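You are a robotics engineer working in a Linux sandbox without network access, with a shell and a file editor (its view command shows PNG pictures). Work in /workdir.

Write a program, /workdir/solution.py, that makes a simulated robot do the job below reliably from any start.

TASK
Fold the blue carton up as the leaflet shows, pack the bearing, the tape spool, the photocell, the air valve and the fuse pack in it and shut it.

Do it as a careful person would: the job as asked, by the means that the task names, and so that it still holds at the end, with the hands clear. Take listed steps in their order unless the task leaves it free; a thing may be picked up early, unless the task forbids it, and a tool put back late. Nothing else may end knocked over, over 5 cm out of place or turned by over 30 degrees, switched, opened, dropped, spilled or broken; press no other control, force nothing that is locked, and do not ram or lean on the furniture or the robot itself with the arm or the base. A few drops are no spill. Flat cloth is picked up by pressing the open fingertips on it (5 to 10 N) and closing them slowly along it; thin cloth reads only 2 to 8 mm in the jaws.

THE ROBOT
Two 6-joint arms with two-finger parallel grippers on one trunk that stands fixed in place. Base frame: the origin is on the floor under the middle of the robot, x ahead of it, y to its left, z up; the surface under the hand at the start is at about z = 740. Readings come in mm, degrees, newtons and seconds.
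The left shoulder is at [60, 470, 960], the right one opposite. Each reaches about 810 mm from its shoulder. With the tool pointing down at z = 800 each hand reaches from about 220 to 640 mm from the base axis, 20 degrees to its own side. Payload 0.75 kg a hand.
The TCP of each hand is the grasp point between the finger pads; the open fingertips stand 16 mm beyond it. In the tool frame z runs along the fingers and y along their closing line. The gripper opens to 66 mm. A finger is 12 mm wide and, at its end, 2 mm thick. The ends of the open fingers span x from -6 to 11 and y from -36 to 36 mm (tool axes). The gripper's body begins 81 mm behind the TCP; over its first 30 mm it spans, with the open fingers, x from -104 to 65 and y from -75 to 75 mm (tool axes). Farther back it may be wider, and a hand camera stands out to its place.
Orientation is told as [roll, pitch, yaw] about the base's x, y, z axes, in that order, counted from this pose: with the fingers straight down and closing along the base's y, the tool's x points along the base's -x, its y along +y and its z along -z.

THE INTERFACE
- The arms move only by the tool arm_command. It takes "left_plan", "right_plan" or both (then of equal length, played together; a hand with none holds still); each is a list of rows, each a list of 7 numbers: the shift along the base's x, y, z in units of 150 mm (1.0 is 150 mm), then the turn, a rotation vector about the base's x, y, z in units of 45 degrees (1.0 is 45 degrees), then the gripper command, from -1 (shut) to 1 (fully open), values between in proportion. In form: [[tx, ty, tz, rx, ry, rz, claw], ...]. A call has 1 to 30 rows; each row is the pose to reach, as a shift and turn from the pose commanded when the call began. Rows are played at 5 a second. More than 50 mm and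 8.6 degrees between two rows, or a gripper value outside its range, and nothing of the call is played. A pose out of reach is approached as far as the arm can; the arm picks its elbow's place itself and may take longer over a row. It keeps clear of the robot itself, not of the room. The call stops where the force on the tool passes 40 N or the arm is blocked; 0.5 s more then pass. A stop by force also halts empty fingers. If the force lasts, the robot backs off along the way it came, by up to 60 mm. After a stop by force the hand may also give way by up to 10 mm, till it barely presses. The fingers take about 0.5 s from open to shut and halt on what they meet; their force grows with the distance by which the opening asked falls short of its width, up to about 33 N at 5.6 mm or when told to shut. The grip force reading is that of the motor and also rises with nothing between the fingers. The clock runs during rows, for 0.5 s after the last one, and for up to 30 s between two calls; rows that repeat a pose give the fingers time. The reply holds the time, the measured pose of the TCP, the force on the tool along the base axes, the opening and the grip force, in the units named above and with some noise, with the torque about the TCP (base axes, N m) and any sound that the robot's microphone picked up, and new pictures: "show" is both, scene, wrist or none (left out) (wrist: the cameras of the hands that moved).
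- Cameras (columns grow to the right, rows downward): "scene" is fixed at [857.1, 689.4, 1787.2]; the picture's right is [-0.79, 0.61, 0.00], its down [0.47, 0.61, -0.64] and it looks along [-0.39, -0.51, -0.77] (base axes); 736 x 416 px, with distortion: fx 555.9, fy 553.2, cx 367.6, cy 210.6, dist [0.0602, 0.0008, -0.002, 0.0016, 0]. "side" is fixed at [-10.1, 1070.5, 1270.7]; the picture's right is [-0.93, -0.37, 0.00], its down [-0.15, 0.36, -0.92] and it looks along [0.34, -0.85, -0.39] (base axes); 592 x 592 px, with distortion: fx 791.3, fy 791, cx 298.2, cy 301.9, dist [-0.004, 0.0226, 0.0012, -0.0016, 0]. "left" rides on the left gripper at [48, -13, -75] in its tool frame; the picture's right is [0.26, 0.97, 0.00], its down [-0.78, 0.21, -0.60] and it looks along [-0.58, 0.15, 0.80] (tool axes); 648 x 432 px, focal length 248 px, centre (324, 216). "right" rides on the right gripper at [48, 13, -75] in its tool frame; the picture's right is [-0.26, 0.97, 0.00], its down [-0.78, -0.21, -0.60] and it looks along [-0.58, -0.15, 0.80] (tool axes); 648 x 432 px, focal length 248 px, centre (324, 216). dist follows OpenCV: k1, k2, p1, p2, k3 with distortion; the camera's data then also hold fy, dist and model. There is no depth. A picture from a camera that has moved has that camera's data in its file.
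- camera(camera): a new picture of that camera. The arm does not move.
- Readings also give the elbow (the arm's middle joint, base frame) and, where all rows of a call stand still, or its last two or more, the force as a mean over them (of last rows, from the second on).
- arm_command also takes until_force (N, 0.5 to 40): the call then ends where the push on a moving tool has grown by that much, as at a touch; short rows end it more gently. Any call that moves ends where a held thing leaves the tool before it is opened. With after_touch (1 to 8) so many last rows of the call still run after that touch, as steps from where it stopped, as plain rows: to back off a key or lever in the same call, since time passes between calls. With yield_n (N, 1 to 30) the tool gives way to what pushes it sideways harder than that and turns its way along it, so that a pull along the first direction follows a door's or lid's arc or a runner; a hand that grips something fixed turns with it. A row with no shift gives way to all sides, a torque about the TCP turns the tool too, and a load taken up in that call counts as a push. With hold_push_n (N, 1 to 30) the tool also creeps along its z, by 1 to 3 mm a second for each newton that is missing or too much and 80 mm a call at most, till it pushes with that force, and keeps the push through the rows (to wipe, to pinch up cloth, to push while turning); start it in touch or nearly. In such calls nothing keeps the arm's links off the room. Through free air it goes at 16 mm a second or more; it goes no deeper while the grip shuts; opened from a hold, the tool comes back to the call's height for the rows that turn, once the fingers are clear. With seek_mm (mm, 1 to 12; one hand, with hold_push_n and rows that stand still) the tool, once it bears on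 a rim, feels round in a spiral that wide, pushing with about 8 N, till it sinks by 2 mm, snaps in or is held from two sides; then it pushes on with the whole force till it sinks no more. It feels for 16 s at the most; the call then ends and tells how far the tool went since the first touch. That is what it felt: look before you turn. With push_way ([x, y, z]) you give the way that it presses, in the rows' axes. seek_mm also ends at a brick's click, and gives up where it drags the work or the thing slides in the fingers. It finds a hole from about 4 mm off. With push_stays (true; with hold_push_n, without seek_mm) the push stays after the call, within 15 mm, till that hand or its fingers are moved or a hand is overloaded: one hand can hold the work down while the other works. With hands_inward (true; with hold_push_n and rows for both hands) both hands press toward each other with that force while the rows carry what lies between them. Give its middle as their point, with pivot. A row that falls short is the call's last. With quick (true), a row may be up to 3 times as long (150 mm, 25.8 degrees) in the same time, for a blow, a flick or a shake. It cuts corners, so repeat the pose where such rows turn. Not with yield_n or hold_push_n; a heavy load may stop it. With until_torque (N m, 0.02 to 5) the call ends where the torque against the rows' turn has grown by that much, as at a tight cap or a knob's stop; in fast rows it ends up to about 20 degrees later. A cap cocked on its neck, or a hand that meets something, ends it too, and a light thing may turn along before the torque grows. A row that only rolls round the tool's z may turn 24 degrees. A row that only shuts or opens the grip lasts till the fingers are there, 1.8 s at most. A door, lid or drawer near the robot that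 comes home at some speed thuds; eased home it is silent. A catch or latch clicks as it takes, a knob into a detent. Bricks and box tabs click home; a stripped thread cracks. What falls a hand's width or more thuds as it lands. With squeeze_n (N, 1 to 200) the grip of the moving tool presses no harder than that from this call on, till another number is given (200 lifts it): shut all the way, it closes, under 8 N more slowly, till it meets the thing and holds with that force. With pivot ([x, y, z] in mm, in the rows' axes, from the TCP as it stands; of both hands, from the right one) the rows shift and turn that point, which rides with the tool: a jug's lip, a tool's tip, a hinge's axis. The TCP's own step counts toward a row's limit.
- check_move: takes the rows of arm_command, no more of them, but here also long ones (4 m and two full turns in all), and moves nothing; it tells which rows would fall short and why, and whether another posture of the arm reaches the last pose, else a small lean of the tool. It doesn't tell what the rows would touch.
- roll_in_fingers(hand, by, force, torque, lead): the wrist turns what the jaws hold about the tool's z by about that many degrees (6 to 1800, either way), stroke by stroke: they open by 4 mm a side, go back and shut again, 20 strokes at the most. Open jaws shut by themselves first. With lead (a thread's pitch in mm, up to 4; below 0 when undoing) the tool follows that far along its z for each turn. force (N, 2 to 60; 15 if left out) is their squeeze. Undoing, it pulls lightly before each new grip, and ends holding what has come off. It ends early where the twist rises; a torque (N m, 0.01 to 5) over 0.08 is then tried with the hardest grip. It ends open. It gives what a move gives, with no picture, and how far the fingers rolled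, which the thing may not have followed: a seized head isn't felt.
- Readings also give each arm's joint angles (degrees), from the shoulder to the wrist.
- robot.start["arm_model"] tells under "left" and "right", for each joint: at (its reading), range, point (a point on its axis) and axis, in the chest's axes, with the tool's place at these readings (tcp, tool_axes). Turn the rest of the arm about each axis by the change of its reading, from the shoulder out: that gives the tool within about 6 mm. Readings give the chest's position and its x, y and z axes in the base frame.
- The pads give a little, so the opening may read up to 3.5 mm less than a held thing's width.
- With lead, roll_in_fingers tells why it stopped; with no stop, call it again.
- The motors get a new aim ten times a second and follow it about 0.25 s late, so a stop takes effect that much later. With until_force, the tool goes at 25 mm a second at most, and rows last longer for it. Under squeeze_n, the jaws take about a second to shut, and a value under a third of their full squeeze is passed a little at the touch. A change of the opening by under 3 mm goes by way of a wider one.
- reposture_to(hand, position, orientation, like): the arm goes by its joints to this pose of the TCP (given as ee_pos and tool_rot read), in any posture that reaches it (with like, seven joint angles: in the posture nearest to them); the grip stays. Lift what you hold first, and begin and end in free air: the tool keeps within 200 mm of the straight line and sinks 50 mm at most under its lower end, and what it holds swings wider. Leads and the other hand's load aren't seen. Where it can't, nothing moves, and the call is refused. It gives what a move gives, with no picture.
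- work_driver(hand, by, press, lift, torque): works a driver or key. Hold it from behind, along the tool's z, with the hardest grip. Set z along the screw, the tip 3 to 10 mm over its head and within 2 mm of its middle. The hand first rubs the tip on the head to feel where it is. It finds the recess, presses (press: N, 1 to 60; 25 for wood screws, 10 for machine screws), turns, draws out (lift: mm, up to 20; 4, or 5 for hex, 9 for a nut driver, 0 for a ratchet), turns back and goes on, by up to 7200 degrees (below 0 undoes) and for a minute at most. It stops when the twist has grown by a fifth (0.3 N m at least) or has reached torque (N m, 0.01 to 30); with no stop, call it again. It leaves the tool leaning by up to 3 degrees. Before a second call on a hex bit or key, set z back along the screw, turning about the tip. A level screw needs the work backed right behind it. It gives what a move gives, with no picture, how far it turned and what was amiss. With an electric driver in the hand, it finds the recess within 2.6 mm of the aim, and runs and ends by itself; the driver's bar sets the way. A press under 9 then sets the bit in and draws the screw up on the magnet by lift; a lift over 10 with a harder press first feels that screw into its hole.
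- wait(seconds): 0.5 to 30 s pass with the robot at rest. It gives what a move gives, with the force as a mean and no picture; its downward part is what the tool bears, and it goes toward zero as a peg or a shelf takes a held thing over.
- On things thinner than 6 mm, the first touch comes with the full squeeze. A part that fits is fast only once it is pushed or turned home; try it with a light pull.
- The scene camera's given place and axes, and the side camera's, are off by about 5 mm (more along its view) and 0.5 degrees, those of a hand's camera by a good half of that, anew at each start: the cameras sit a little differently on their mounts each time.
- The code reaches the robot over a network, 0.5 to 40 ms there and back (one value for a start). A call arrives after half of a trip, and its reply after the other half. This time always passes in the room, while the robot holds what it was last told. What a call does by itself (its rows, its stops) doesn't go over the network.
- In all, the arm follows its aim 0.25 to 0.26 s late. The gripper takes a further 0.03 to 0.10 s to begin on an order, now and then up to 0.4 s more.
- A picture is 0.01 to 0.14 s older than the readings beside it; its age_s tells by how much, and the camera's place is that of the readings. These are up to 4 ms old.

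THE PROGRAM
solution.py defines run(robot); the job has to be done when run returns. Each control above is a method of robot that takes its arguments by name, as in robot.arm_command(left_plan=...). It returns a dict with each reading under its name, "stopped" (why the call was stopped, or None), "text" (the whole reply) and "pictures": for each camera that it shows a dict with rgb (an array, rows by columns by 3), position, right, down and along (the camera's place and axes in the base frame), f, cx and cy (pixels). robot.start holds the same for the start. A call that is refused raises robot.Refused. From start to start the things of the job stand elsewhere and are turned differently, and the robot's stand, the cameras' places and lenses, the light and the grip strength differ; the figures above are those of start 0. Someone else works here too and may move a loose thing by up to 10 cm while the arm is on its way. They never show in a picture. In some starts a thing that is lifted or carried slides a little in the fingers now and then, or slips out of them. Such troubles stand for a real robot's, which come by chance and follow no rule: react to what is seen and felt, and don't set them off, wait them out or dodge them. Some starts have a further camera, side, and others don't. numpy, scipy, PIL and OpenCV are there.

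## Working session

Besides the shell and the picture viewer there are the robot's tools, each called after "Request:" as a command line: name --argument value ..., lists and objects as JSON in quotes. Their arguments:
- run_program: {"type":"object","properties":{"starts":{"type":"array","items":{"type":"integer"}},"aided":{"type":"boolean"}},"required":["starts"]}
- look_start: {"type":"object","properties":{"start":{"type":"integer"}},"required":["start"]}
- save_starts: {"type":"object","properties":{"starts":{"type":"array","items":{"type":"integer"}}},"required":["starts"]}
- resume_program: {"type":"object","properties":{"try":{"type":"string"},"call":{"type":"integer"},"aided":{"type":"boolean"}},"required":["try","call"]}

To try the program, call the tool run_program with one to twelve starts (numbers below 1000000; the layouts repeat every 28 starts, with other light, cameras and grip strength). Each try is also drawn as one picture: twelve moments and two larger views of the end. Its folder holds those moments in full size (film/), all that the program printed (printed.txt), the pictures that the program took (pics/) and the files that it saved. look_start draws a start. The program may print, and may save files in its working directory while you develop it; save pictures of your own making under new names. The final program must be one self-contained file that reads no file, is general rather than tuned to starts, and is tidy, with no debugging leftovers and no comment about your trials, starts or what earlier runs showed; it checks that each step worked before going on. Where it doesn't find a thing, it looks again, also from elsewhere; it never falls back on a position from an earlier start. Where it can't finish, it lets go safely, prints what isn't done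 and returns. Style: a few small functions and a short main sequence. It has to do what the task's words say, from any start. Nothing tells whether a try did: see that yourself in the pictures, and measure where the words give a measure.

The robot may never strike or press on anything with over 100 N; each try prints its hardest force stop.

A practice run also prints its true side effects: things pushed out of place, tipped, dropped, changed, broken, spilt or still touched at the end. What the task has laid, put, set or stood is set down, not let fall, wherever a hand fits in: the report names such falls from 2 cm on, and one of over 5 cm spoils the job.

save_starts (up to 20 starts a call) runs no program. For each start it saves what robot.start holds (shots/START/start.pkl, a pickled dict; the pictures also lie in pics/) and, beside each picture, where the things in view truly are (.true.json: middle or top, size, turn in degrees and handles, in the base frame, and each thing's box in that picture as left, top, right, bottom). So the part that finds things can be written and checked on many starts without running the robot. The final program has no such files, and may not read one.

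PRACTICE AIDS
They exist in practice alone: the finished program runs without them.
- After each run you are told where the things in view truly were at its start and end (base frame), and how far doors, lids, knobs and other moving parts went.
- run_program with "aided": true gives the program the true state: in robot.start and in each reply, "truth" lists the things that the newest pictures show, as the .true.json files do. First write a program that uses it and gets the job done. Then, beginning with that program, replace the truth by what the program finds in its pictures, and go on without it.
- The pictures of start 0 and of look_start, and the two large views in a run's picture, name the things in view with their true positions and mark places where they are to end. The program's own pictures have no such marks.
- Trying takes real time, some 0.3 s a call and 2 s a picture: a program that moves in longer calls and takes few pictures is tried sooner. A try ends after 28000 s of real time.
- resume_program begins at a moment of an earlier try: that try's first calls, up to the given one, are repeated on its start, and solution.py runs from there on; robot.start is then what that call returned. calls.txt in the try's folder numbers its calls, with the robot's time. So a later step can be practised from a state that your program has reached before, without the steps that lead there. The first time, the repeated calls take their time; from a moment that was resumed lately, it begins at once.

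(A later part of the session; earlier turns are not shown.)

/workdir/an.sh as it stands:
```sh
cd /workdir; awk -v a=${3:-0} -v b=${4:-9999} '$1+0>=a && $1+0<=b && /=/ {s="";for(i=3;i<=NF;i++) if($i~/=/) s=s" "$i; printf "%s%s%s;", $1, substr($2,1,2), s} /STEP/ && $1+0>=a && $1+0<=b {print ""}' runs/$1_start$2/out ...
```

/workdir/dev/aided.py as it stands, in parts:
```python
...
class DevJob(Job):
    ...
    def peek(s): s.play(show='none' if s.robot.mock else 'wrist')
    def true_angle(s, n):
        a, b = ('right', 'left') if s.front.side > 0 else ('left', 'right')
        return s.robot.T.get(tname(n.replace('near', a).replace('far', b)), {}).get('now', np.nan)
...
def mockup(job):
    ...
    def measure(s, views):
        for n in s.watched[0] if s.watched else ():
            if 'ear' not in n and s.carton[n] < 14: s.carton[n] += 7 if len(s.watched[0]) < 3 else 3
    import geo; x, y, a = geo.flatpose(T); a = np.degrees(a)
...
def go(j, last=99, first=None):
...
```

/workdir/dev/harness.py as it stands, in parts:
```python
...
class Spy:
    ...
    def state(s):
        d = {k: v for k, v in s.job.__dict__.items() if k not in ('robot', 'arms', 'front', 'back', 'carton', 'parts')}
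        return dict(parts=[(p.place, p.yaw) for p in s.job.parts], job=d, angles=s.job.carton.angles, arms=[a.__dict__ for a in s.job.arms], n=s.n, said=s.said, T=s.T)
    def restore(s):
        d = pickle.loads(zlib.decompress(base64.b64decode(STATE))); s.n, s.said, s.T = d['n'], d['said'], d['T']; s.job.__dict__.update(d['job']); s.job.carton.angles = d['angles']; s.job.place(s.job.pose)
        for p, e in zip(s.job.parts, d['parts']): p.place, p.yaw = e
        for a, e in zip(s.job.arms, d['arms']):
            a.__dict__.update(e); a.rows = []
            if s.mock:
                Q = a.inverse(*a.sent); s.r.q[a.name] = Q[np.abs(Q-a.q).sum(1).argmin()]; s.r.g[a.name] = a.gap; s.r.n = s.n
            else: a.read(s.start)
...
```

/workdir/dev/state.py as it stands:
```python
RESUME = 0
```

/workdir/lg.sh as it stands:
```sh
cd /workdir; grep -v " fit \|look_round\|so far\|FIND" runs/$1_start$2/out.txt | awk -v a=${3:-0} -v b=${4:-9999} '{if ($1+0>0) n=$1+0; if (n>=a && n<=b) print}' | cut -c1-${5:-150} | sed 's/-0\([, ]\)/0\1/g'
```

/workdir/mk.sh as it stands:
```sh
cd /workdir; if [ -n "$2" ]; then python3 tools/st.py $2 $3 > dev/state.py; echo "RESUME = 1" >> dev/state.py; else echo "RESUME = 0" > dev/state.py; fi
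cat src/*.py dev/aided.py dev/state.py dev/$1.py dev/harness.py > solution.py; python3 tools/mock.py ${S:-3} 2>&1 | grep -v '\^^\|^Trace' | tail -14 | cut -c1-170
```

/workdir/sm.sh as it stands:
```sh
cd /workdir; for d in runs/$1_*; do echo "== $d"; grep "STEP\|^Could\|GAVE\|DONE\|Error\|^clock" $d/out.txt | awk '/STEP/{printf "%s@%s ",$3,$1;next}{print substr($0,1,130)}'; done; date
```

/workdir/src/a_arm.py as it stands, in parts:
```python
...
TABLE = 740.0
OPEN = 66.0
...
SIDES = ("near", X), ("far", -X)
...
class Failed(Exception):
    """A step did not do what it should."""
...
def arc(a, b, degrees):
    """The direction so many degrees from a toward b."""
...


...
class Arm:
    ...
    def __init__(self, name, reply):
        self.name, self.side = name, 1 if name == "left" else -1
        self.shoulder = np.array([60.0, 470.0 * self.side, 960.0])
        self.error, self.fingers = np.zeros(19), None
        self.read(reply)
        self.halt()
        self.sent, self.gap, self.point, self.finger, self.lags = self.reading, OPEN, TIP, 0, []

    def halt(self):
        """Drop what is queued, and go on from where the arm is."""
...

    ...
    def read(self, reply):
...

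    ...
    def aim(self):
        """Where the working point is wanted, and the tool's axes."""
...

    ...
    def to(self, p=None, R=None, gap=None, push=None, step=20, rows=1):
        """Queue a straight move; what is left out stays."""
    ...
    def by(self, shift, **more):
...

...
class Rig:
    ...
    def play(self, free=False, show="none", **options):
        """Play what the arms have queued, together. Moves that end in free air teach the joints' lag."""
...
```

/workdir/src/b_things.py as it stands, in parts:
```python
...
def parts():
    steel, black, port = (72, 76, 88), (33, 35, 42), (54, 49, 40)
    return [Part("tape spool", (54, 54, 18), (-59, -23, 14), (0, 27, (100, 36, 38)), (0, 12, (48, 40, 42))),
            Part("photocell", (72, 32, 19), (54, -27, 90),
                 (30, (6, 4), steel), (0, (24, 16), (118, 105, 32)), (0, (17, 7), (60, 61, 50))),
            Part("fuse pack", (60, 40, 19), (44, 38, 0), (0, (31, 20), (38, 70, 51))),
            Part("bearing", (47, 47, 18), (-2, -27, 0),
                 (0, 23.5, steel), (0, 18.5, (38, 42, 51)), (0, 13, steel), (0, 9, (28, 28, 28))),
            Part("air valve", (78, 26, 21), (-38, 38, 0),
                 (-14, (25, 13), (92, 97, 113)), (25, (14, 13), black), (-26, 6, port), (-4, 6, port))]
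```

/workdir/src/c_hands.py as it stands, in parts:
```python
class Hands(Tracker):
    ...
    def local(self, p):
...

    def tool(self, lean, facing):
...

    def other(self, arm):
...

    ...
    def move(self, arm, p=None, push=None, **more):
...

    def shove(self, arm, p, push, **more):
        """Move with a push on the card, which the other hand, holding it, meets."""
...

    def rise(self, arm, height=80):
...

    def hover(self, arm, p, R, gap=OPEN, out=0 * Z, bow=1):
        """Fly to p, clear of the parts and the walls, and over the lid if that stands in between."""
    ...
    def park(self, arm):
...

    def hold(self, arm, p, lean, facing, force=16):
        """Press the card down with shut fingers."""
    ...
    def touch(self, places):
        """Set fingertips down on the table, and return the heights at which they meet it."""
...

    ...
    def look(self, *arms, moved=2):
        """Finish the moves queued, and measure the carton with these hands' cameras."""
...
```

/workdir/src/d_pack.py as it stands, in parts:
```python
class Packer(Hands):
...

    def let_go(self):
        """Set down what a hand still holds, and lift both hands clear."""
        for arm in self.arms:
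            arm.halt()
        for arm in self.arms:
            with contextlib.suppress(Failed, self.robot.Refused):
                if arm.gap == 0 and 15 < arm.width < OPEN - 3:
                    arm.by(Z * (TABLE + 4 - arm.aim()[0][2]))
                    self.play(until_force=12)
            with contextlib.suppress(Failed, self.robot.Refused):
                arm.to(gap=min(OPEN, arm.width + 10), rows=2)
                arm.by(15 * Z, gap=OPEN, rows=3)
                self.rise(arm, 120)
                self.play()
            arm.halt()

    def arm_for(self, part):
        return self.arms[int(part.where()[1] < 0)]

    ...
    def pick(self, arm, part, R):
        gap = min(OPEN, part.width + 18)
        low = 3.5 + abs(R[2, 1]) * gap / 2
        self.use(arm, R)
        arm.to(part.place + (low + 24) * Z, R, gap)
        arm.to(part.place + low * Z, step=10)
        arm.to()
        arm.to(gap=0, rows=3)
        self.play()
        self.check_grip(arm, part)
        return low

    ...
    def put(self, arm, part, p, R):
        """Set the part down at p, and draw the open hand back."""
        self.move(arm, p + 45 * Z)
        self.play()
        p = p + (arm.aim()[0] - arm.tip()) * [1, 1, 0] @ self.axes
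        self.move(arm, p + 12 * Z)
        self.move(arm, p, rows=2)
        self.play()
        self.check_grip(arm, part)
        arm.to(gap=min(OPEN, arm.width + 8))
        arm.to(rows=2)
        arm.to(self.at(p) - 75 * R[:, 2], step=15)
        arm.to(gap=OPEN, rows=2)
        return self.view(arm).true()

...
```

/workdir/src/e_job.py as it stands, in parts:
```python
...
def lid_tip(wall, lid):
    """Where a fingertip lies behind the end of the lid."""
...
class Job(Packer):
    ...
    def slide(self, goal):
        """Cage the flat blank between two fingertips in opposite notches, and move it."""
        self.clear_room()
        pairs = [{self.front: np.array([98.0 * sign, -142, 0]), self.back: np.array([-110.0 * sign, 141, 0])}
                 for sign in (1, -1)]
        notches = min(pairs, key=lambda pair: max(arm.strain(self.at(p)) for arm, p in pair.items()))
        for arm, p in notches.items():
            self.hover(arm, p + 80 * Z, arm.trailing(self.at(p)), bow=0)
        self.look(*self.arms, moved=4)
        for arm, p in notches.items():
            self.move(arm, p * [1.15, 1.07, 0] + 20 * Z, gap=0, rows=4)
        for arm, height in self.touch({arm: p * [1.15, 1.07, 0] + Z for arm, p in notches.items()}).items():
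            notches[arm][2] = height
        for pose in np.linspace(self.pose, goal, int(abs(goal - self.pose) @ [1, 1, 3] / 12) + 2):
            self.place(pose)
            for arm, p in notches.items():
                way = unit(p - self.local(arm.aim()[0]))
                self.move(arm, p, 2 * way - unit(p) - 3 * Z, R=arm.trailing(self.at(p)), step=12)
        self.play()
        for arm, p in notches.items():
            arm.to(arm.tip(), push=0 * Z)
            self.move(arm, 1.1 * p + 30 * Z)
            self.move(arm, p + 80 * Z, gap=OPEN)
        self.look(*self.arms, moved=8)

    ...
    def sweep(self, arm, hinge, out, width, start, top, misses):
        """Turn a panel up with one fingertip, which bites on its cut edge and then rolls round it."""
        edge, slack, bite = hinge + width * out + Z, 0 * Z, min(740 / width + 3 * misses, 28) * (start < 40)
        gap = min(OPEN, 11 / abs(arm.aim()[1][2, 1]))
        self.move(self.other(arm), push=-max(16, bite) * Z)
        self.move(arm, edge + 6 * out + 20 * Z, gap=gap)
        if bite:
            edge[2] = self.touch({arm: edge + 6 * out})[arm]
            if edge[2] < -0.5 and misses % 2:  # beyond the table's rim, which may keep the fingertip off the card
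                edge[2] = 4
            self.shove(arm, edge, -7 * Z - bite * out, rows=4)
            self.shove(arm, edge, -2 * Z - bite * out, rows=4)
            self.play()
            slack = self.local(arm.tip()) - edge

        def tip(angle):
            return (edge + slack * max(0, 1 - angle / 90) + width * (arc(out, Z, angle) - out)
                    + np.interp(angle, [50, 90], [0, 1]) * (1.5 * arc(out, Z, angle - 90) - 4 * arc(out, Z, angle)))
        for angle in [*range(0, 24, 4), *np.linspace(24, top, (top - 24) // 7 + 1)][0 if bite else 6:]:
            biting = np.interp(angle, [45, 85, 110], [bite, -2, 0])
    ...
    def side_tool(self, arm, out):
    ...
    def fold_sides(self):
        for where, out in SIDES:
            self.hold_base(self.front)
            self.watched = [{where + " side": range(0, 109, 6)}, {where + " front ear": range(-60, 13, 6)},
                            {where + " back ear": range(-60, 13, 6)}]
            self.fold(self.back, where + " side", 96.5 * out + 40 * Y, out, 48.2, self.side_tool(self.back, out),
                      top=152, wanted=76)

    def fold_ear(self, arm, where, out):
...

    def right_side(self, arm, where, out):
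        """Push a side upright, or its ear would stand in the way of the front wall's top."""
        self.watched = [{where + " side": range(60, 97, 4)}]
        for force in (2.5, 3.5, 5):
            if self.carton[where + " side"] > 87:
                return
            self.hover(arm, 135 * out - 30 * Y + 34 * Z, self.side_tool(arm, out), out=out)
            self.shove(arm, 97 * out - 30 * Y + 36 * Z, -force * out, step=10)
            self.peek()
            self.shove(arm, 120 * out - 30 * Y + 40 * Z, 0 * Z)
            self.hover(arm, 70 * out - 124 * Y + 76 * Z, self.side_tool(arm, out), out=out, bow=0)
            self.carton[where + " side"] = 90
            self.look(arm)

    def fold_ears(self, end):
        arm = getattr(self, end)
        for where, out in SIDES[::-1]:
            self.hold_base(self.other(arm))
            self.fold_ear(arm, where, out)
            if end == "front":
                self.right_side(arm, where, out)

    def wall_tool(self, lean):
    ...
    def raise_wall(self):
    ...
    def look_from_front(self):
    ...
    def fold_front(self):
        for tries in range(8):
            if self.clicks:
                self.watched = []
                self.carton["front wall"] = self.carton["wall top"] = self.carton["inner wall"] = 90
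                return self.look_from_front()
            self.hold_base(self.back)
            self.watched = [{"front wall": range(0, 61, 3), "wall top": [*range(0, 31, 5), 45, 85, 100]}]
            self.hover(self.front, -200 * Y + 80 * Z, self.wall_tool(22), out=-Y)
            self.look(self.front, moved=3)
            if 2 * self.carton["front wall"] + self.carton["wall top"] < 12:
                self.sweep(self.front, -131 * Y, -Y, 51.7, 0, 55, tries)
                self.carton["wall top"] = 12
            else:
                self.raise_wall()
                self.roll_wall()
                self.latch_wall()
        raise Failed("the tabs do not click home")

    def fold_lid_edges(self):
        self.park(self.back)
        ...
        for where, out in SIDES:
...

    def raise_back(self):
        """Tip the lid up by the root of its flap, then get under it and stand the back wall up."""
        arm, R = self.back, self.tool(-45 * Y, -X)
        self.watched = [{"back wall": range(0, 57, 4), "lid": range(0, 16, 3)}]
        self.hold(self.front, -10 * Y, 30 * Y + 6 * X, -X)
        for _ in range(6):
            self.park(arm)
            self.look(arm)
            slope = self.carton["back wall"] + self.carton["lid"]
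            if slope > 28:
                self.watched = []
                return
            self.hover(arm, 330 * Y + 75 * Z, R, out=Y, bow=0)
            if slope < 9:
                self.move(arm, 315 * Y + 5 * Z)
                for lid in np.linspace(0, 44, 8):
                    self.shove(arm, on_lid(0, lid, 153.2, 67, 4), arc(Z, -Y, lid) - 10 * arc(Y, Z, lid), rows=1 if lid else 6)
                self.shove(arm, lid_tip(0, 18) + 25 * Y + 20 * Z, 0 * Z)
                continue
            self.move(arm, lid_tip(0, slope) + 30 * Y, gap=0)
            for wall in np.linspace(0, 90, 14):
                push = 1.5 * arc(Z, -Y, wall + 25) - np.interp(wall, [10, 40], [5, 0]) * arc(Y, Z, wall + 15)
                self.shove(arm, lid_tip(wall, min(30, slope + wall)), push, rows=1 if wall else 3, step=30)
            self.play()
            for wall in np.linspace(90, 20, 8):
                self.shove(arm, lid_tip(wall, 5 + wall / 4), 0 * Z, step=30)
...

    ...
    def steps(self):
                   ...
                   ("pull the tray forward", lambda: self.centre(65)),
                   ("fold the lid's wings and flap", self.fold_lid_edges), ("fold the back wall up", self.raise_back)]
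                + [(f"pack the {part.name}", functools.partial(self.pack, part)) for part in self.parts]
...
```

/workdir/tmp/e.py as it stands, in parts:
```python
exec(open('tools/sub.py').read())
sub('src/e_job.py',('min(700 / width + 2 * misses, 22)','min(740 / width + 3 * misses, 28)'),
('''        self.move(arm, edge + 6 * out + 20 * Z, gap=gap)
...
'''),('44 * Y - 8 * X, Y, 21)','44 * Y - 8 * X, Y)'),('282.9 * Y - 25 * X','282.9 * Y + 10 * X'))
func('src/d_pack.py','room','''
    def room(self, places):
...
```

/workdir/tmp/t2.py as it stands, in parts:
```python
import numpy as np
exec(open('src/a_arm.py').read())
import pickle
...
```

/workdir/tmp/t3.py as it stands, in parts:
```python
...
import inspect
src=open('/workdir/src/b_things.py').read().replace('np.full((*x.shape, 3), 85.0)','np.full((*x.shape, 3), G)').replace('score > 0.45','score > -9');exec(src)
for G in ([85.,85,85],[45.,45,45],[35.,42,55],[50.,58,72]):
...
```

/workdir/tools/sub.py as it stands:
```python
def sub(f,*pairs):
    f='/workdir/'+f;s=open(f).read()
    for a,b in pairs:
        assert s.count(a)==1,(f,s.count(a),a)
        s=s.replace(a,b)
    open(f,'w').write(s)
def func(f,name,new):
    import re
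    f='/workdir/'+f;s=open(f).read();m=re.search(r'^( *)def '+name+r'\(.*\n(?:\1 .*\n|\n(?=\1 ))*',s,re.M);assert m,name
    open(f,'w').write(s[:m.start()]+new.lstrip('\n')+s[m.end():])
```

```bash
cd /workdir && cp -r src tmp/src_089 && python3 - <<'E'
exec(open('tools/sub.py').read())
J='src/e_job.py'
sub(J,("np.array([98.0 * sign, -142, 0]), self.back: np.array([-110.0 * sign, 141, 0])","np.array([100.0 * sign, -144, 0]), self.back: np.array([-116.0 * sign, 143, 0])"),
("self.move(arm, p * [1.15, 1.07, 0] + 20 * Z, gap=0, rows=4)","self.move(arm, p * [1.15, 1.06, 0] + 20 * Z, gap=10, rows=4)"),
("{arm: p * [1.15, 1.07, 0] + Z for","{arm: p * [1.15, 1.06, 0] + Z for"),
("""            arm.to(arm.tip(), push=0 * Z)
            self.move(arm, 1.1 * p + 30 * Z)
            self.move(arm, p + 80 * Z, gap=OPEN)
""","""            arm.to(arm.tip(), gap=0, push=0 * Z, rows=3)
            self.move(arm, p * [1.1, 1.04, 0] + 15 * Z, rows=3)
            self.move(arm, p + 80 * Z)
            arm.to(gap=OPEN, rows=2)
"""),
('''"""Cage the flat blank between two fingertips in opposite notches, and move it."""''','''"""Cage the flat blank between the hands in opposite notches, and move it. The fingers shut to come free."""'''))
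func(J,'sweep','''
    def sweep(self, arm, hinge, out, width, top, bite):
        """Turn a panel up with one fingertip, which bites on its cut edge or, with no bite, gets under it."""
        edge, slack, gap = hinge + width * out + Z, 0 * Z, min(OPEN, 11 / abs(arm.aim()[1][2, 1]))
        self.move(self.other(arm), push=-max(16, bite) * Z)
        self.move(arm, edge + 6 * out + 20 * Z, gap=gap)
        edge[2] = self.touch({arm: edge + 6 * out})[arm]
        if bite:
            self.shove(arm, edge, -3 * Z - bite * out, rows=5)
            self.shove(arm, edge, -1.5 * Z - bite * out, rows=2)
            self.play()
            slack = self.local(arm.tip()) - edge

        def tip(angle):
            past = np.interp(angle, [50, 90], [0, 1])
            return (edge + slack * max(0, 1 - angle / 90) - width * out + 1.5 * past * arc(out, Z, angle - 90)
                    + (width - (4 * past if bite else 10)) * arc(out, Z, angle))
        for angle in [*range(0, 24, 4), *np.linspace(24, top, (top - 24) // 7 + 1)]:
            biting = np.interp(angle, [45, 85, 110], [bite, -2, 0])
            self.shove(arm, tip(angle), 220 / width * min(1, angle / 13) * arc(Z, -out, min(angle, 155))
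                       - biting * arc(out, Z, angle), gap=np.interp(angle, [50, 100], [gap, min(gap, 30)]))
        self.peek()
        for force in range(12, 33, 4):
            if top > 150 and arm.force < 34 and self.local(arm.tip())[2] > edge[2] + 13:
                self.move(arm, push=force * arc(Z, -out, 160), rows=2)
                self.peek()
        self.move(arm, push=-biting / 2 * arc(out, Z, top))
        for angle in (0.8 * top, 0.65 * top, 0.5 * top):
            self.shove(arm, tip(angle), 0 * Z)
        self.move(arm, tip(0.5 * top) + 15 * out)
''')
func(J,'fold','''
    def fold(self, hinge, out, width, R, top, wanted, bite):
        """Pry the panel watched up and bend it over, until it springs back no farther than to the angle wanted."""
        for tries in range(8):
            self.hover(self.back, hinge + (width + 6) * out + 72 * Z, R, out=out)
            self.look(self.back, moved=3)
            names = list(self.watched[0])
            angle = sum(self.carton[name] for name in names)
            if angle >= wanted:
                return
            if angle > 8:
                self.sweep(self.back, hinge, out, width, top, bite * (angle < 40))
            else:
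                self.sweep(self.back, hinge, out, width, 45, min(bite + 2.5 * tries, 24))
            self.carton[names[0]] = wanted if angle > 8 else 12
        raise Failed(f"the {names[0]} does not stay up")
''')
sub(J,("""            self.fold(self.back, where + " side", 96.5 * out + 40 * Y, out, 48.2, self.side_tool(self.back, out),
                      top=152, wanted=76)
""","""            self.fold(96.5 * out + 40 * Y, out, 48.2, self.side_tool(self.back, out), top=152, wanted=76, bite=16)
"""),
("""            if end == "front":
                self.right_side(arm, where, out)
""",""),
("self.sweep(self.front, -131 * Y, -Y, 51.7, 0, 55, tries)","self.sweep(self.front, -131 * Y, -Y, 51.7, 55, min(15 + 1.5 * tries, 24))"),
("""            else:
                self.raise_wall()""","""            else:
                self.right_sides()
                self.raise_wall()"""))
func(J,'right_side','''
    def right_sides(self):
        """Push the sides upright, or their ears would stand in the way of the front wall's top."""
        arm, self.watched = self.front, [{where + " side": range(60, 97, 4)} for where, _ in SIDES]
        for force in (2.5, 3.5, 5):
            for where, out in SIDES[::-1]:
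                self.hover(arm, 135 * out - 30 * Y + 34 * Z, self.side_tool(arm, out), out=out)
                self.shove(arm, 97 * out - 30 * Y + 36 * Z, -force * out, step=10)
                self.peek()
                self.shove(arm, 120 * out - 30 * Y + 40 * Z, 0 * Z)
                self.carton[where + " side"] = 90
            self.look_from_front()
            if min(self.carton["near side"], self.carton["far side"]) > 85:
                return
        raise Failed("the sides do not stay upright")
''')
func(J,'fold_lid_edges','''
    def hold_lid(self):
        self.hold(self.front, 205 * Y, 44 * Y - 8 * X, Y)
        self.carton["back wall"] = self.carton["lid"] = 0

    def crease_flap(self):
        """The flap is too stiff to be pried up: tip the whole lid, and press it down again with a finger under the flap."""
        self.hold(self.front, -10 * Y, 30 * Y + 6 * X, -X)
        self.watched = [{"lid": range(0, 25, 3), "back wall": range(0, 25, 4)}]
        self.fold(129.7 * Y, Y, 192.7, self.tool(-45 * Y, -X), top=45, wanted=8, bite=9)
        self.move(self.back, 335 * Y + 8 * Z, gap=0)
        self.move(self.back, 303 * Y + 3 * Z)
        self.move(self.back, push=-4 * Y - 5 * Z, rows=2)
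        self.play()
        self.hold_lid()
        self.peek2()  # dev
        self.move(self.back, 335 * Y + 25 * Z, 0 * Z)

    def fold_lid_edges(self):
        self.park(self.back)
        (self.crease_flap if self.carton["flap"] < 8 else self.hold_lid)()
        self.watched = [{"flap": range(0, 121, 6)}]
        self.fold(282.9 * Y, Y, 39.5, self.tool(-45 * Y, -X), top=125, wanted=55, bite=0)
        for where, out in SIDES:
            self.watched = [{where + " wing": range(0, 121, 6)}]
            self.fold(92 * out + 254 * Y, out, 39.4, self.tool(-8 * out - 33 * Y, -Y), top=175, wanted=84, bite=18)
''')
P='src/d_pack.py'
func(P,'let_go','''
    def let_go(self):
        """Set down what a hand still holds, and draw both hands back."""
        for arm in self.arms:
            arm.halt()
        for arm in self.arms:
            with contextlib.suppress(Failed, self.robot.Refused):
                if arm.laden and arm.width > 12:
                    arm.by(Z * (TABLE + 4 - arm.aim()[0][2]))
                    self.play(until_force=12)
            with contextlib.suppress(Failed, self.robot.Refused):
                arm.laden, arm.gap = False, arm.width
                arm.to(gap=min(OPEN, arm.width + 10), rows=3)
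                arm.by(-70 * arm.aim()[1][:, 2])
                self.rise(arm, max(120, self.carton.top()[2] + 20))
                self.play()
            arm.halt()
''')
sub(P,("""        arm.to(gap=0, rows=3)
        self.play()
        self.check_grip""","""        arm.to(gap=0, rows=3)
        self.play()
        arm.laden = True
        self.check_grip"""),
("""        arm.to(gap=min(OPEN, arm.width + 8))
""","""        arm.laden = False
        arm.to(gap=min(OPEN, arm.width + 8))
"""))
sub('src/a_arm.py',("self.error, self.fingers = np.zeros(19), None","self.error, self.fingers, self.laden = np.zeros(19), None, False"))
sub('src/b_things.py',("(-59, -23, 14)","(-55, -23, 14)"),("(-2, -27, 0)","(4, -27, 0)"))
sub('dev/aided.py',("    def true_angle","    def peek2(s): s.back.to(); s.peek()\n    def true_angle"))
sub('dev/harness.py',("parts=[(p.place, p.yaw) for","parts=[(p.place, p.yaw, p.packed) for"),("p.place, p.yaw = e","p.place, p.yaw, p.packed = (*e, False)[:3]"))
E
cat > dev/j1.py <<'E'
TRIES = 1
def main(j): go(j, 99, 7)
E
S=9 sh mk.sh j1 089_start93 99
```

```text
ok 184 calls 244 s
  fold_lid_edges.fold.sweep.touch right limit (17, [41, 23, 136, 108, 20, -157])
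  fold_lid_edges.fold.sweep right limit (18, [41, 22, 135, 107, 20, -157])
  fold_lid_edges.fold.sweep hands (11, (6, 6))
  fold_lid_edges.fold hands (11, (6, 6))
  pack.put right limit (18, [60, 63, 43, -24, 61, -110])
```

```bash
cd /workdir && python3 - <<'E'
exec(open('tools/sub.py').read())
sub('src/e_job.py',("self.fold(282.9 * Y, Y,","self.fold(282.9 * Y - 15 * X, Y,"))
E
S=9 sh mk.sh j1 089_start93 99; grep -n "def hand_parts" -A16 dev/kin.py
```

```text
ok 184 calls 244 s
  fold_lid_edges.fold.sweep.touch right limit (17, [41, 23, 136, 108, 20, -157])
  fold_lid_edges.fold.sweep right limit (18, [41, 22, 135, 107, 20, -157])
  fold_lid_edges.fold.sweep hands (11, (6, 6))
  fold_lid_edges.fold hands (11, (6, 6))
  pack.put right limit (18, [60, 63, 43, -24, 61, -110])
66:def hand_parts(h, g):
67-    f = np.vstack([box((-1.5,9.5),(0,2),(16,)), box((-26,20),(0,22),(-48,)), box((-26,26),(0,22),(-57,))]); c = box((-20,20),(0,28),(-57,-81))
68-    d405 = box((-22,22),(-22,22),(-14,14))@rot('y', 25).T+[-84,0,-114]
69-    return [(k+[0,g/2,0])*[1,s,1] for k in (f, c) for s in (1,-1)]+[box((-22,22),(-75,75),(-81,-100)), box((32,65),np.array([-16,16])-13*SIDE[h],(-68,-100)), d405, box((-60,30),(-25,25),(-95,-140)), box((-30,30),(-30,30),(-140,-220))]
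```

```bash
cd /workdir && python3 - <<'E'
exec(open('tools/sub.py').read())
sub('src/e_job.py',("self.fold(282.9 * Y - 15 * X, Y,","self.fold(282.9 * Y, Y,"))
E
S=9 sh mk.sh all; S=9 sh mk.sh j1 089_start93 99 | head -1
```

```text
ok 171 calls 486 s
  centre.slide.touch right limit (15, [46, 65, 40, 0, 61, -2])
  centre.slide right limit (19, [47, 63, 41, 0, 60, -1])
  fold_sides.fold.sweep.touch right limit (15, [32, 65, 47, 44, 58, -75])
  fold_sides.fold.sweep right limit (16, [32, 64, 48, 44, 57, -76])
  fold_sides.fold right limit (18, [32, 64, 45, 43, 60, -73])
  fold_lid_edges.fold.sweep.touch right limit (16, [40, 23, 136, 110, 21, -158])
  fold_lid_edges.fold.sweep right limit (17, [40, 23, 135, 109, 21, -157])
  pack.put right limit (16, [59, 64, 42, -23, 62, -111])
ok 184 calls 244 s
```

Request:
resume_program --try "089_start93" --call 99 --aided true

```text
start 93: the program ran to its end; ended at 400 s after 27 calls; force stops 0; side effects: none; picture: runs/090_start93/film.png
truly, at the start (base frame, mm): blue carton middle [365.0, 149.0, 741.0], turned 176.0 degrees; bearing middle [568.0, 329.0, 749.0], turned -12.0 degrees; blue carton inside top [365.0, 147.0, 743.0], turned 176.0 degrees; tape spool middle [574.0, 240.0, 749.0], turned 12.0 degrees; photocell middle [473.0, 509.0, 749.0], turned 87.0 degrees; air valve middle [325.0, -222.0, 750.0], turned 54.0 degrees; fuse pack middle [561.0, -168.0, 749.0], turned 169.0 degrees; blue carton right lid wing middle [240.0, -52.0, 741.0], turned to 0.0 degrees (shut 90.0, open 0.0); blue carton right back ear middle [238.0, 53.0, 741.0], turned to 0.0 degrees (shut 90.0, open 0.0); blue carton lid middle [350.0, -57.0, 741.0], turned to 0.0 degrees (shut 90.0, open 0.0);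 blue carton back wall middle [358.0, 43.0, 741.0], turned to -0.0 degrees (shut 90.0, open 0.0); blue carton lid flap middle [344.0, -153.0, 741.0], turned to 0.0 degrees (shut 90.0, open 0.0); blue carton right side middle [245.0, 158.0, 741.0], turned to 0.0 degrees (shut 90.0, open 0.0); blue carton left lid wing middle [460.0, -68.0, 741.0], turned to 0.0 degrees (shut 90.0, open 0.0); blue carton left back ear middle [478.0, 35.0, 741.0], turned to 0.0 degrees (shut 90.0, open 0.0); blue carton left side middle [486.0, 140.0, 741.0], turned to 0.0 degrees (shut 90.0, open 0.0)
truly, at the end (base frame, mm): blue carton middle [407.0, 82.0, 742.0], turned 178.0 degrees; bearing middle [568.0, 329.0, 749.0], turned -12.0 degrees; blue carton inside top [407.0, 80.0, 744.0], turned 178.0 degrees; tape spool middle [574.0, 240.0, 749.0], turned 12.0 degrees; photocell middle [473.0, 509.0, 749.0], turned 87.0 degrees; air valve middle [330.0, -403.0, 750.0], turned 53.0 degrees; fuse pack middle [496.0, -387.0, 749.0], turned 164.0 degrees; blue carton lid middle [400.0, -123.0, 754.0], turned to 10.9 degrees (shut 90.0, open 0.0); blue carton right lid wing middle [308.0, -120.0, 773.0], turned to 89.8 degrees (shut 90.0, open 0.0); blue carton back wall middle [403.0, -24.0, 742.0], turned to -1.9 degrees (shut 90.0, open 0.0); blue carton right back ear middle [335.0, 7.0, 766.0], turned to 90.4 degrees (shut 90.0, open 0.0); blue carton left back ear middle [474.0, 2.0, 767.0], turned to 89.7 degrees (shut 90.0, open 0.0); blue carton lid flap middle [397.0, -204.0, 785.0], turned to 62.4 degrees (shut 90.0, open 0.0); blue carton left lid wing middle [510.0, -130.0, 755.0], turned to 0.2 degrees (shut 90.0, open 0.0); blue carton right side middle [311.0, 86.0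, 766.0], turned to 91.0 degrees (shut 90.0, open 0.0); blue carton left side middle [504.0, 79.0, 766.0], turned to 89.9 degrees (shut 90.0, open 0.0)
truly, parts that move: blue carton right lid wing turns from 90 (shut) to 0 (open) degrees: 0 at the start, 0 to 172 on the way, 89.8 at the end; blue carton right back ear turns from 90 (shut) to 0 (open) degrees: 0 at the start, -78.8 to 172 on the way, 90.4 at the end; blue carton lid turns from 90 (shut) to 0 (open) degrees: 0 at the start, -0.1 to 14.4 on the way, 10.9 at the end; blue carton back wall turns from 90 (shut) to 0 (open) degrees: -0 at the start, -2.3 to 0.3 on the way, -1.9 at the end; blue carton lid flap turns from 90 (shut) to 0 (open) degrees: 0 at the start, -0.1 to 124.5 on the way, 62.4 at the end; blue carton right side turns from 90 (shut) to 0 (open) degrees: 0 at the start, 0 to 161.3 on the way, 91 at the end; blue carton left lid wing turns from 90 (shut) to 0 (open) degrees: 0 at the start, 0 to 0.2 on the way, 0.2 at the end; blue carton left back ear turns from 90 (shut) to 0 (open) degrees: 0 at the start, -71.7 to 168.5 on the way, 89.7 at the end
```

```bash
cd /workdir && sh sm.sh 090; sh lg.sh 090 93 99 140 170
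```

```text
== runs/090_start93
7@99 Could not fold the lid's wings and flap: the carton is not as it was expected
GAVE UP
clock 399.6
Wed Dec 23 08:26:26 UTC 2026
99 STEP 7 fold the lid's wings and flap 319.6
100 hold r 0,330,130 e 0,0,0 F 5,3,0 w66/0 l 0,-10,45 e 0,0,0 F -1,1,3 w0/14
101 hold l 1,-10,4 e 1,0,0 F 4,-4,22 w0/14
102 fold r 0,328,73 e 0,0,1 F -3,0,3 w66/0 [399, 76, 741, -180, 0]
102 FIT r ok (188, 178) pose 403,75,180 err 4,-1,0 wob 0,0,0 l -0/0 bw 0/0
103 touch r 2,330,1 e 2,1,0 F 8,4,14 w14/0 l 2,-11,4 e 1,0,0 F 3,-4,20 w0/14
104 sweep r 2,322,2 e 2,-1,0 F 7,12,9 w16/1 l 2,-11,4 e 0,0,0 F 4,-9,21 w0/14
105 sweep r 1,265,137 e 0,0,0 F 2,6,0 w16/0 l 2,-11,4 e 0,0,0 F 8,-11,24 w0/14 [400, 76, 741, -180, 0] lf=5
106 fold r 1,329,72 e 1,1,0 F 6,2,2 w66/0 l 2,-10,4 e 0,0,0 F 4,-5,22 w0/14 lf=1
106 FIT r ok (170, 158) pose 404,74,180 err 4,-2,0 wob 0,0,0 l 12/0 bw -0/0
107 crease_flap r 6,298,1 e 6,-5,-2 F 5,3,5 w0/16
108 hold l 2,205,45 e 2,0,0 F 4,-6,4 w0/14
109 hold l 0,207,3 e 0,2,-1 F 0,0,18 w0/15
110 peek2 r 5,298,1 e 5,-5,-2 F 5,4,7 w0/15 [404, 76, 756, 180, 5] lf=49 l=8 bw=-2
111 fold r 0,328,72 e 0,0,0 F 4,1,3 w66/0 lf=23
111 FIT r ok (69, 70) pose 408,74,180 err 4,-2,0 wob 0,0,0 f 23/23
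112 touch r 2,328,2 e 2,0,1 F 6,3,14 w14/0 l 1,207,3 e 0,2,-1 F -2,1,17 w0/14
113 sweep r 2,266,26 e 2,-1,-1 F 4,6,5 w16/1 l 1,207,3 e 0,2,-1 F 3,-6,19 w0/14 lf=124
114 fold r 3,328,71 e 3,0,-1 F 5,2,2 w66/0 l 1,207,3 e 0,2,-1 F 5,-7,19 w0/14 lf=62
114 FIT r ok (110, 76) pose 410,75,179 err 6,-1,-1 wob 0,0,0 f 82/62
115 fold r 137,254,73 e -1,0,1 F 0,0,2 w66/0
115 FIT r ok (210, 156) pose 410,73,179 err 6,-3,-1 wob 0,0,0 nw 3/1
116 touch r 139,256,0 e 2,2,-1 F 2,1,5 w66/0 l 1,206,3 e 0,2,-1 F -2,-1,21 w0/14
117 sweep r 131,259,-1 e 0,5,0 F 24,10,11 w66/0 l 1,206,3 e 0,2,-1 F -5,-7,22 w0/14
118 sweep r 93,273,27 e -27,17,-1 F 0,1,-5 w66/0 l 1,206,3 e 0,2,0 F -10,-1,22 w0/14 [404, 75, 756, -180, 5] rlw=8
119 fold r 139,254,71 e 1,0,-1 F 3,2,3 w66/0 l 1,206,3 e 0,2,-1 F 3,-5,20 w0/14
119 FIT r ok (207, 146) pose 410,73,179 err 6,-2,-1 wob 0,0,0 nw 10/8
120 touch r 139,255,0 e 1,1,-1 F 5,5,13 w66/0 l 1,206,3 e -1,2,-1 F 3,-2,19 w0/14
121 sweep r 129,256,0 e -2,2,0 F 20,5,9 w66/0 l 1,206,3 e -1,2,-1 F -12,2,19 w0/14
122 sweep r 58,257,6 e 1,3,2 F 11,10,21 w31/3 l 1,206,3 e -1,2,-1 F 3,-5,19 w0/14 [403, 75, 756, -180, 5] rlw=172
123 fold r 137,253,73 e 0,-1,1 F 0,1,2 w66/0 l 1,206,3 e -1,2,-1 F -3,3,19 w0/15 rlw=90
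123 FIT r ok (230, 173) pose 409,72,179 err 6,-3,-1 wob 0,0,0 nw 91/90
124 fold r -136,255,71 e 1,1,-1 F 7,4,2 w66/0
124 FIT r BAD (95, 37) pose 409,72,179 err 6,-3,-1 wob 0,0,0 fw 12/0
Could not fold the lid's wings and flap: the carton is not as it was expected
125 let_go l 8,155,119 e -1,-2,0 F 0,1,-4 w10/0
126 let_go r -145,295,127 e 0,2,-2 F -2,-1,-6 w66/0
GAVE UP
clock 399.6
```

```bash
cd /workdir && python3 - <<'E'
exec(open('tools/sub.py').read())
J='src/e_job.py'
sub(J,("def sweep(self, arm, hinge, out, width, top, bite):","def sweep(self, arm, hinge, out, width, top, bite, misses=0):"),
("""        self.move(self.other(arm), push=-max(16, bite) * Z)
""","""        bite = min(bite + 2.5 * misses, 24)
        self.move(self.other(arm), push=-max(16, bite) * Z)
"""),
("""        if bite:
            self.shove(arm, edge, -3""","""        if edge[2] < -0.5 and misses % 2:  # beyond the table's rim, which may keep the fingertip off the card
            edge[2] = 3.5
        if bite:
            self.shove(arm, edge, -3"""),
("width, 45, min(bite + 2.5 * tries, 24))","width, 45, bite, tries)"),
("51.7, 55, min(15 + 1.5 * tries, 24))","51.7, 55, 14, tries)"),
("""("fold the lid's wings and flap", self.fold_lid_edges), ("fold the back wall up", self.raise_back)]""",
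 """("fold the lid's wings", self.fold_wings), ("fold the lid's flap", self.fold_flap),
                   ("fold the back wall up", self.raise_back)]"""))
func(J,'hold_lid','''
    def hold_lid(self):
        self.hold(self.front, 205 * Y, 44 * Y - 8 * X, Y)

    def hold_tray(self):
        self.park(self.back)
        self.play(free=True)
        self.hold(self.front, -10 * Y, 30 * Y + 6 * X, -X)
        self.watched = [{"lid": range(0, 25, 3), "back wall": range(0, 49, 4)}, {"flap": range(0, 91, 6)}]

    def fold_wings(self):
        self.park(self.back)
        self.hold_lid()
        for where, out in SIDES:
            self.watched = [{where + " wing": range(0, 121, 6)}]
            self.fold(92 * out + 254 * Y, out, 39.4, self.tool(-8 * out - 33 * Y, -Y), top=175, wanted=84, bite=18)
''')
func(J,'crease_flap','''
    def fold_flap(self):
        """The flap is too stiff to be pried up: tip the whole lid, and press it down again with a finger under the flap."""
        for _ in range(3):
            self.hold_tray()
            self.fold(129.7 * Y, Y, 192.7, self.tool(-45 * Y, -X), top=45, wanted=8, bite=8)
            if self.carton["flap"] > 45:
                return
            self.move(self.back, 335 * Y + 8 * Z, gap=0)
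            self.move(self.back, 305 * Y + 3 * Z)
            self.move(self.back, push=-4 * Y - 5 * Z, rows=2)
            self.play()
            self.hold_lid()
            self.move(self.back, push=0 * Z)
            self.sweep(self.back, 282.9 * Y, Y, 39.5, top=130, bite=0)
            self.carton["flap"] = 65
        raise Failed("the flap does not stay up")
''')
func(J,'fold_lid_edges','')
func(J,'raise_back','''
    def raise_back(self):
        """Get under the tipped lid, and stand the back wall up by it."""
        arm = self.back
        if not self.front.push.any():
            self.hold_tray()
        for _ in range(4):
            self.park(arm)
            self.look(arm)
            slope = self.carton["back wall"] + self.carton["lid"]
            if slope > 28:
                self.watched = []
                return
            self.hover(arm, 330 * Y + 75 * Z, self.tool(-45 * Y, -X), out=Y, bow=0)
            self.move(arm, lid_tip(0, slope) + 30 * Y, gap=0)
            for wall in np.linspace(0, 90, 14):
                push = 1.5 * arc(Z, -Y, wall + 25) - np.interp(wall, [10, 40], [5, 0]) * arc(Y, Z, wall + 15)
                self.shove(arm, lid_tip(wall, min(30, slope + wall)), push, rows=1 if wall else 3, step=30)
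            self.play()
            for wall in np.linspace(90, 20, 8):
                self.shove(arm, lid_tip(wall, 5 + wall / 4), 0 * Z, step=30)
            self.move(arm, 330 * Y + 75 * Z)
            self.carton["back wall"], self.carton["lid"] = 30, 13
        raise Failed("the back wall does not come up")
''')
s=open(J).read().replace('\n\n\n    def','\n\n    def');open(J,'w').write(s)
sub('dev/aided.py',("if 'ear' not in n and s.carton[n] < 14: s.carton[n] += 7 if len(s.watched[0]) < 3 else 3","if 'ear' not in n and n != 'back wall' and s.carton[n] < 14: s.carton[n] += 7 if len(s.watched[0]) < 3 else 3"))
E
S=9 sh mk.sh all; S=9 sh mk.sh j1 089_start93 99 | head -1
```

```text
ok 174 calls 502 s
  centre.slide.touch right limit (15, [46, 65, 40, 0, 61, -2])
  centre.slide right limit (19, [47, 63, 41, 0, 60, -1])
  fold_sides.fold.sweep.touch right limit (15, [32, 65, 47, 44, 58, -75])
  fold_sides.fold.sweep right limit (16, [32, 64, 48, 44, 57, -76])
  fold_sides.fold right limit (18, [32, 64, 45, 43, 60, -73])
  fold_wings.fold.sweep.touch right limit (16, [40, 23, 136, 110, 21, -158])
  fold_wings.fold.sweep right limit (17, [40, 23, 135, 109, 21, -157])
  pack.put right limit (16, [59, 64, 42, -23, 62, -111])
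ok 187 calls 259 s
```

Request:
resume_program --try "089_start93" --call 99 --aided true

```text
start 93: the program ran to its end; ended at 602 s after 88 calls; force stops 0; side effects: none; picture: runs/091_start93/film.png
truly, at the start (base frame, mm): blue carton middle [365.0, 149.0, 741.0], turned 176.0 degrees; bearing middle [568.0, 329.0, 749.0], turned -12.0 degrees; blue carton inside top [365.0, 147.0, 743.0], turned 176.0 degrees; tape spool middle [574.0, 240.0, 749.0], turned 12.0 degrees; photocell middle [473.0, 509.0, 749.0], turned 87.0 degrees; air valve middle [325.0, -222.0, 750.0], turned 54.0 degrees; fuse pack middle [561.0, -168.0, 749.0], turned 169.0 degrees; blue carton right lid wing middle [240.0, -52.0, 741.0], turned to 0.0 degrees (shut 90.0, open 0.0); blue carton right back ear middle [238.0, 53.0, 741.0], turned to 0.0 degrees (shut 90.0, open 0.0); blue carton lid middle [350.0, -57.0, 741.0], turned to 0.0 degrees (shut 90.0, open 0.0); blue carton back wall middle [358.0, 43.0, 741.0], turned to -0.0 degrees (shut 90.0, open 0.0); blue carton lid flap middle [344.0, -153.0, 741.0], turned to 0.0 degrees (shut 90.0, open 0.0); blue carton right side middle [245.0, 158.0, 741.0], turned to 0.0 degrees (shut 90.0, open 0.0); blue carton left lid wing middle [460.0, -68.0, 741.0], turned to 0.0 degrees (shut 90.0, open 0.0); blue carton left back ear middle [478.0, 35.0, 741.0], turned to 0.0 degrees (shut 90.0, open 0.0); blue carton left side middle [486.0, 140.0, 741.0], turned to 0.0 degrees (shut 90.0, open 0.0)
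truly, at the end (base frame, mm): blue carton middle [399.0, 82.0, 741.0], turned -177.0 degrees; bearing middle [400.0, 107.0, 752.0], turned 3.0 degrees; blue carton inside top [399.0, 80.0, 743.0], turned -177.0 degrees; tape spool middle [456.0, 103.0, 752.0], turned 25.0 degrees; air valve middle [437.0, 44.0, 753.0], turned -177.0 degrees; fuse pack middle [355.0, 45.0, 752.0], turned 2.0 degrees; blue carton wall top middle [396.0, 160.0, 789.0], turned to 94.1 degrees (shut 90.0, open 0.0); blue carton front wall middle [396.0, 164.0, 766.0], turned to 89.4 degrees (shut 90.0, open 0.0); blue carton inner wall middle [396.0, 156.0, 765.0], turned to 85.0 degrees (shut 90.0, open 0.0); blue carton lid flap middle [396.0, 152.0, 763.0], turned to 84.7 degrees (shut 90.0, open 0.0); blue carton lid middle [399.0, 75.0, 786.0], turned to 94.9 degrees (shut 90.0, open 0.0); blue carton right side middle [303.0, 78.0, 766.0], turned to 91.0 degrees (shut 90.0, open 0.0); blue carton right lid wing middle [307.0, 73.0, 768.0], turned to 89.8 degrees (shut 90.0, open 0.0); blue carton left side middle [496.0, 86.0, 766.0], turned to 89.9 degrees (shut 90.0, open 0.0); blue carton back wall middle [403.0, -1.0, 766.0], turned to 87.5 degrees (shut 90.0, open 0.0); blue carton left lid wing middle [491.0, 81.0, 768.0], turned to 89.6 degrees (shut 90.0, open 0.0)
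truly, parts that move: blue carton right lid wing turns from 90 (shut) to 0 (open) degrees: 0 at the start, 0 to 172 on the way, 89.8 at the end; blue carton right back ear turns from 90 (shut) to 0 (open) degrees: 0 at the start, 0 to 90.5 on the way, 89.5 at the end; blue carton lid turns from 90 (shut) to 0 (open) degrees: 0 at the start, 0 to 95 on the way, 94.9 at the end; blue carton back wall turns from 90 (shut) to 0 (open) degrees: -0 at the start, -2.2 to 90.5 on the way, 87.5 at the end; blue carton lid flap turns from 90 (shut) to 0 (open) degrees: 0 at the start, 0 to 124.8 on the way, 84.7 at the end; blue carton right side turns from 90 (shut) to 0 (open) degrees: 0 at the start, 0 to 91.1 on the way, 91 at the end; blue carton left lid wing turns from 90 (shut) to 0 (open) degrees: 0 at the start, 0 to 172 on the way, 89.6 at the end; blue carton left back ear turns from 90 (shut) to 0 (open) degrees: 0 at the start, 0 to 90.1 on the way, 90 at the end
```

```bash
cd /workdir && sh sm.sh 091; sh an.sh 091 93; grep "FIT" runs/091_start93/out.txt | awk '$1>118' | cut -c1-110
```

```text
== runs/091_start93
7@99 8@119 9@136 10@141 11@147 12@153 13@160 14@166 15@173 DONE
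clock 601.8
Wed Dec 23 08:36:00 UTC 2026
105sw rlw=33;106fo rlw=11;109sw rlw=172;110fo rlw=90;114sw llw=41;115fo llw=15;118sw llw=172;119fo llw=90;
126sw lf=5;127fo lf=1;132sw l=8 lf=125 bw=-2;136fo lf=63;
137ra bw=0;141ra bw=30;
142sp l=20;
160pu rbe=86 bw=28;
167sp l=19;
179sh bw=90 l=65 rbe=90;180sh lf=49 l=68;181sh lf=124 bw=89 l=71;182sh bw=88 l=81;184sh bw=90 l=92 lf=88;187sh lf=85 l=95 bw=88;
119 FIT r ok (182, 163) pose 399,74,182 err -0,1,2 wob -0,0,-0 fw 93/90
123 FIT r ok (185, 180) pose 402,71,180 err 2,-3,0 wob -0,0,-0 l -0/0 bw 0/0 f -1/0
127 FIT r ok (177, 168) pose 403,70,180 err 3,-3,0 wob -0,0,0 l 13/0 bw 1/0 f 1/1
136 FIT r ok (189, 181) pose 403,72,180 err 2,-3,0 wob -0,-0,-0 l 11/8 bw 0/0 f 63/63
137 FIT r ok (410, 400) pose 403,72,180 err 2,-3,0 wob -0,-0,0 l 10/8 bw 1/0 f 64/63
141 FIT r ok (97, 94) pose 405,72,181 err 2,-3,-0 wob -0,-0,0 l 17/45 bw 32/30 f 48/62
144 FIT r ok (94, 90) pose 405,73,181 err 2,-2,-0 wob -0,-0,0
150 FIT r ok (74, 67) pose 413,85,182 err 11,9,-0 wob -0,-0,0
157 FIT l ok (266, 239) pose 408,75,182 err 6,-1,-0 wob 0,0,-0
163 FIT r ok (87, 81) pose 414,80,183 err 15,10,-1 wob -0,-0,-0
170 FIT l ok (283, 247) pose 404,77,183 err 6,0,-1 wob 0,-0,-0
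174 FIT l ok (271, 244) pose 401,77,184 err 3,0,-0 wob 0,-0,-1
187 FIT l ok (427, 392) pose 403,83,182 err 4,1,-1 wob -0,-0,-0 bw 87/88 l 92/95 f 86/85
```

```bash
cd /workdir && grep " fit " runs/091_start93/out.txt | cut -c1-80; R=091_start93 python3 tools/pv.py 4 0.55 - 144:left 150:left 163:left 170:right 147:left 153:left 166:left 173:right 157:left 170:left 163:right 174:left
```

```text
144 fit l ok (39, 29) pose 405,74,181 err 2,-1,0 wob -0,-0,0
150 fit l BAD (28, 5) pose 413,85,182 err 11,9,-0 wob 1,0,0
157 fit r ok (45, 48) pose 407,76,182 err 5,-0,-0 wob 0,-0,-0
163 fit l ok (85, 74) pose 409,76,184 err 10,6,0 wob 1,1,1
170 fit r ok (81, 85) pose 403,77,183 err 5,0,-1 wob 0,-0,-1
```

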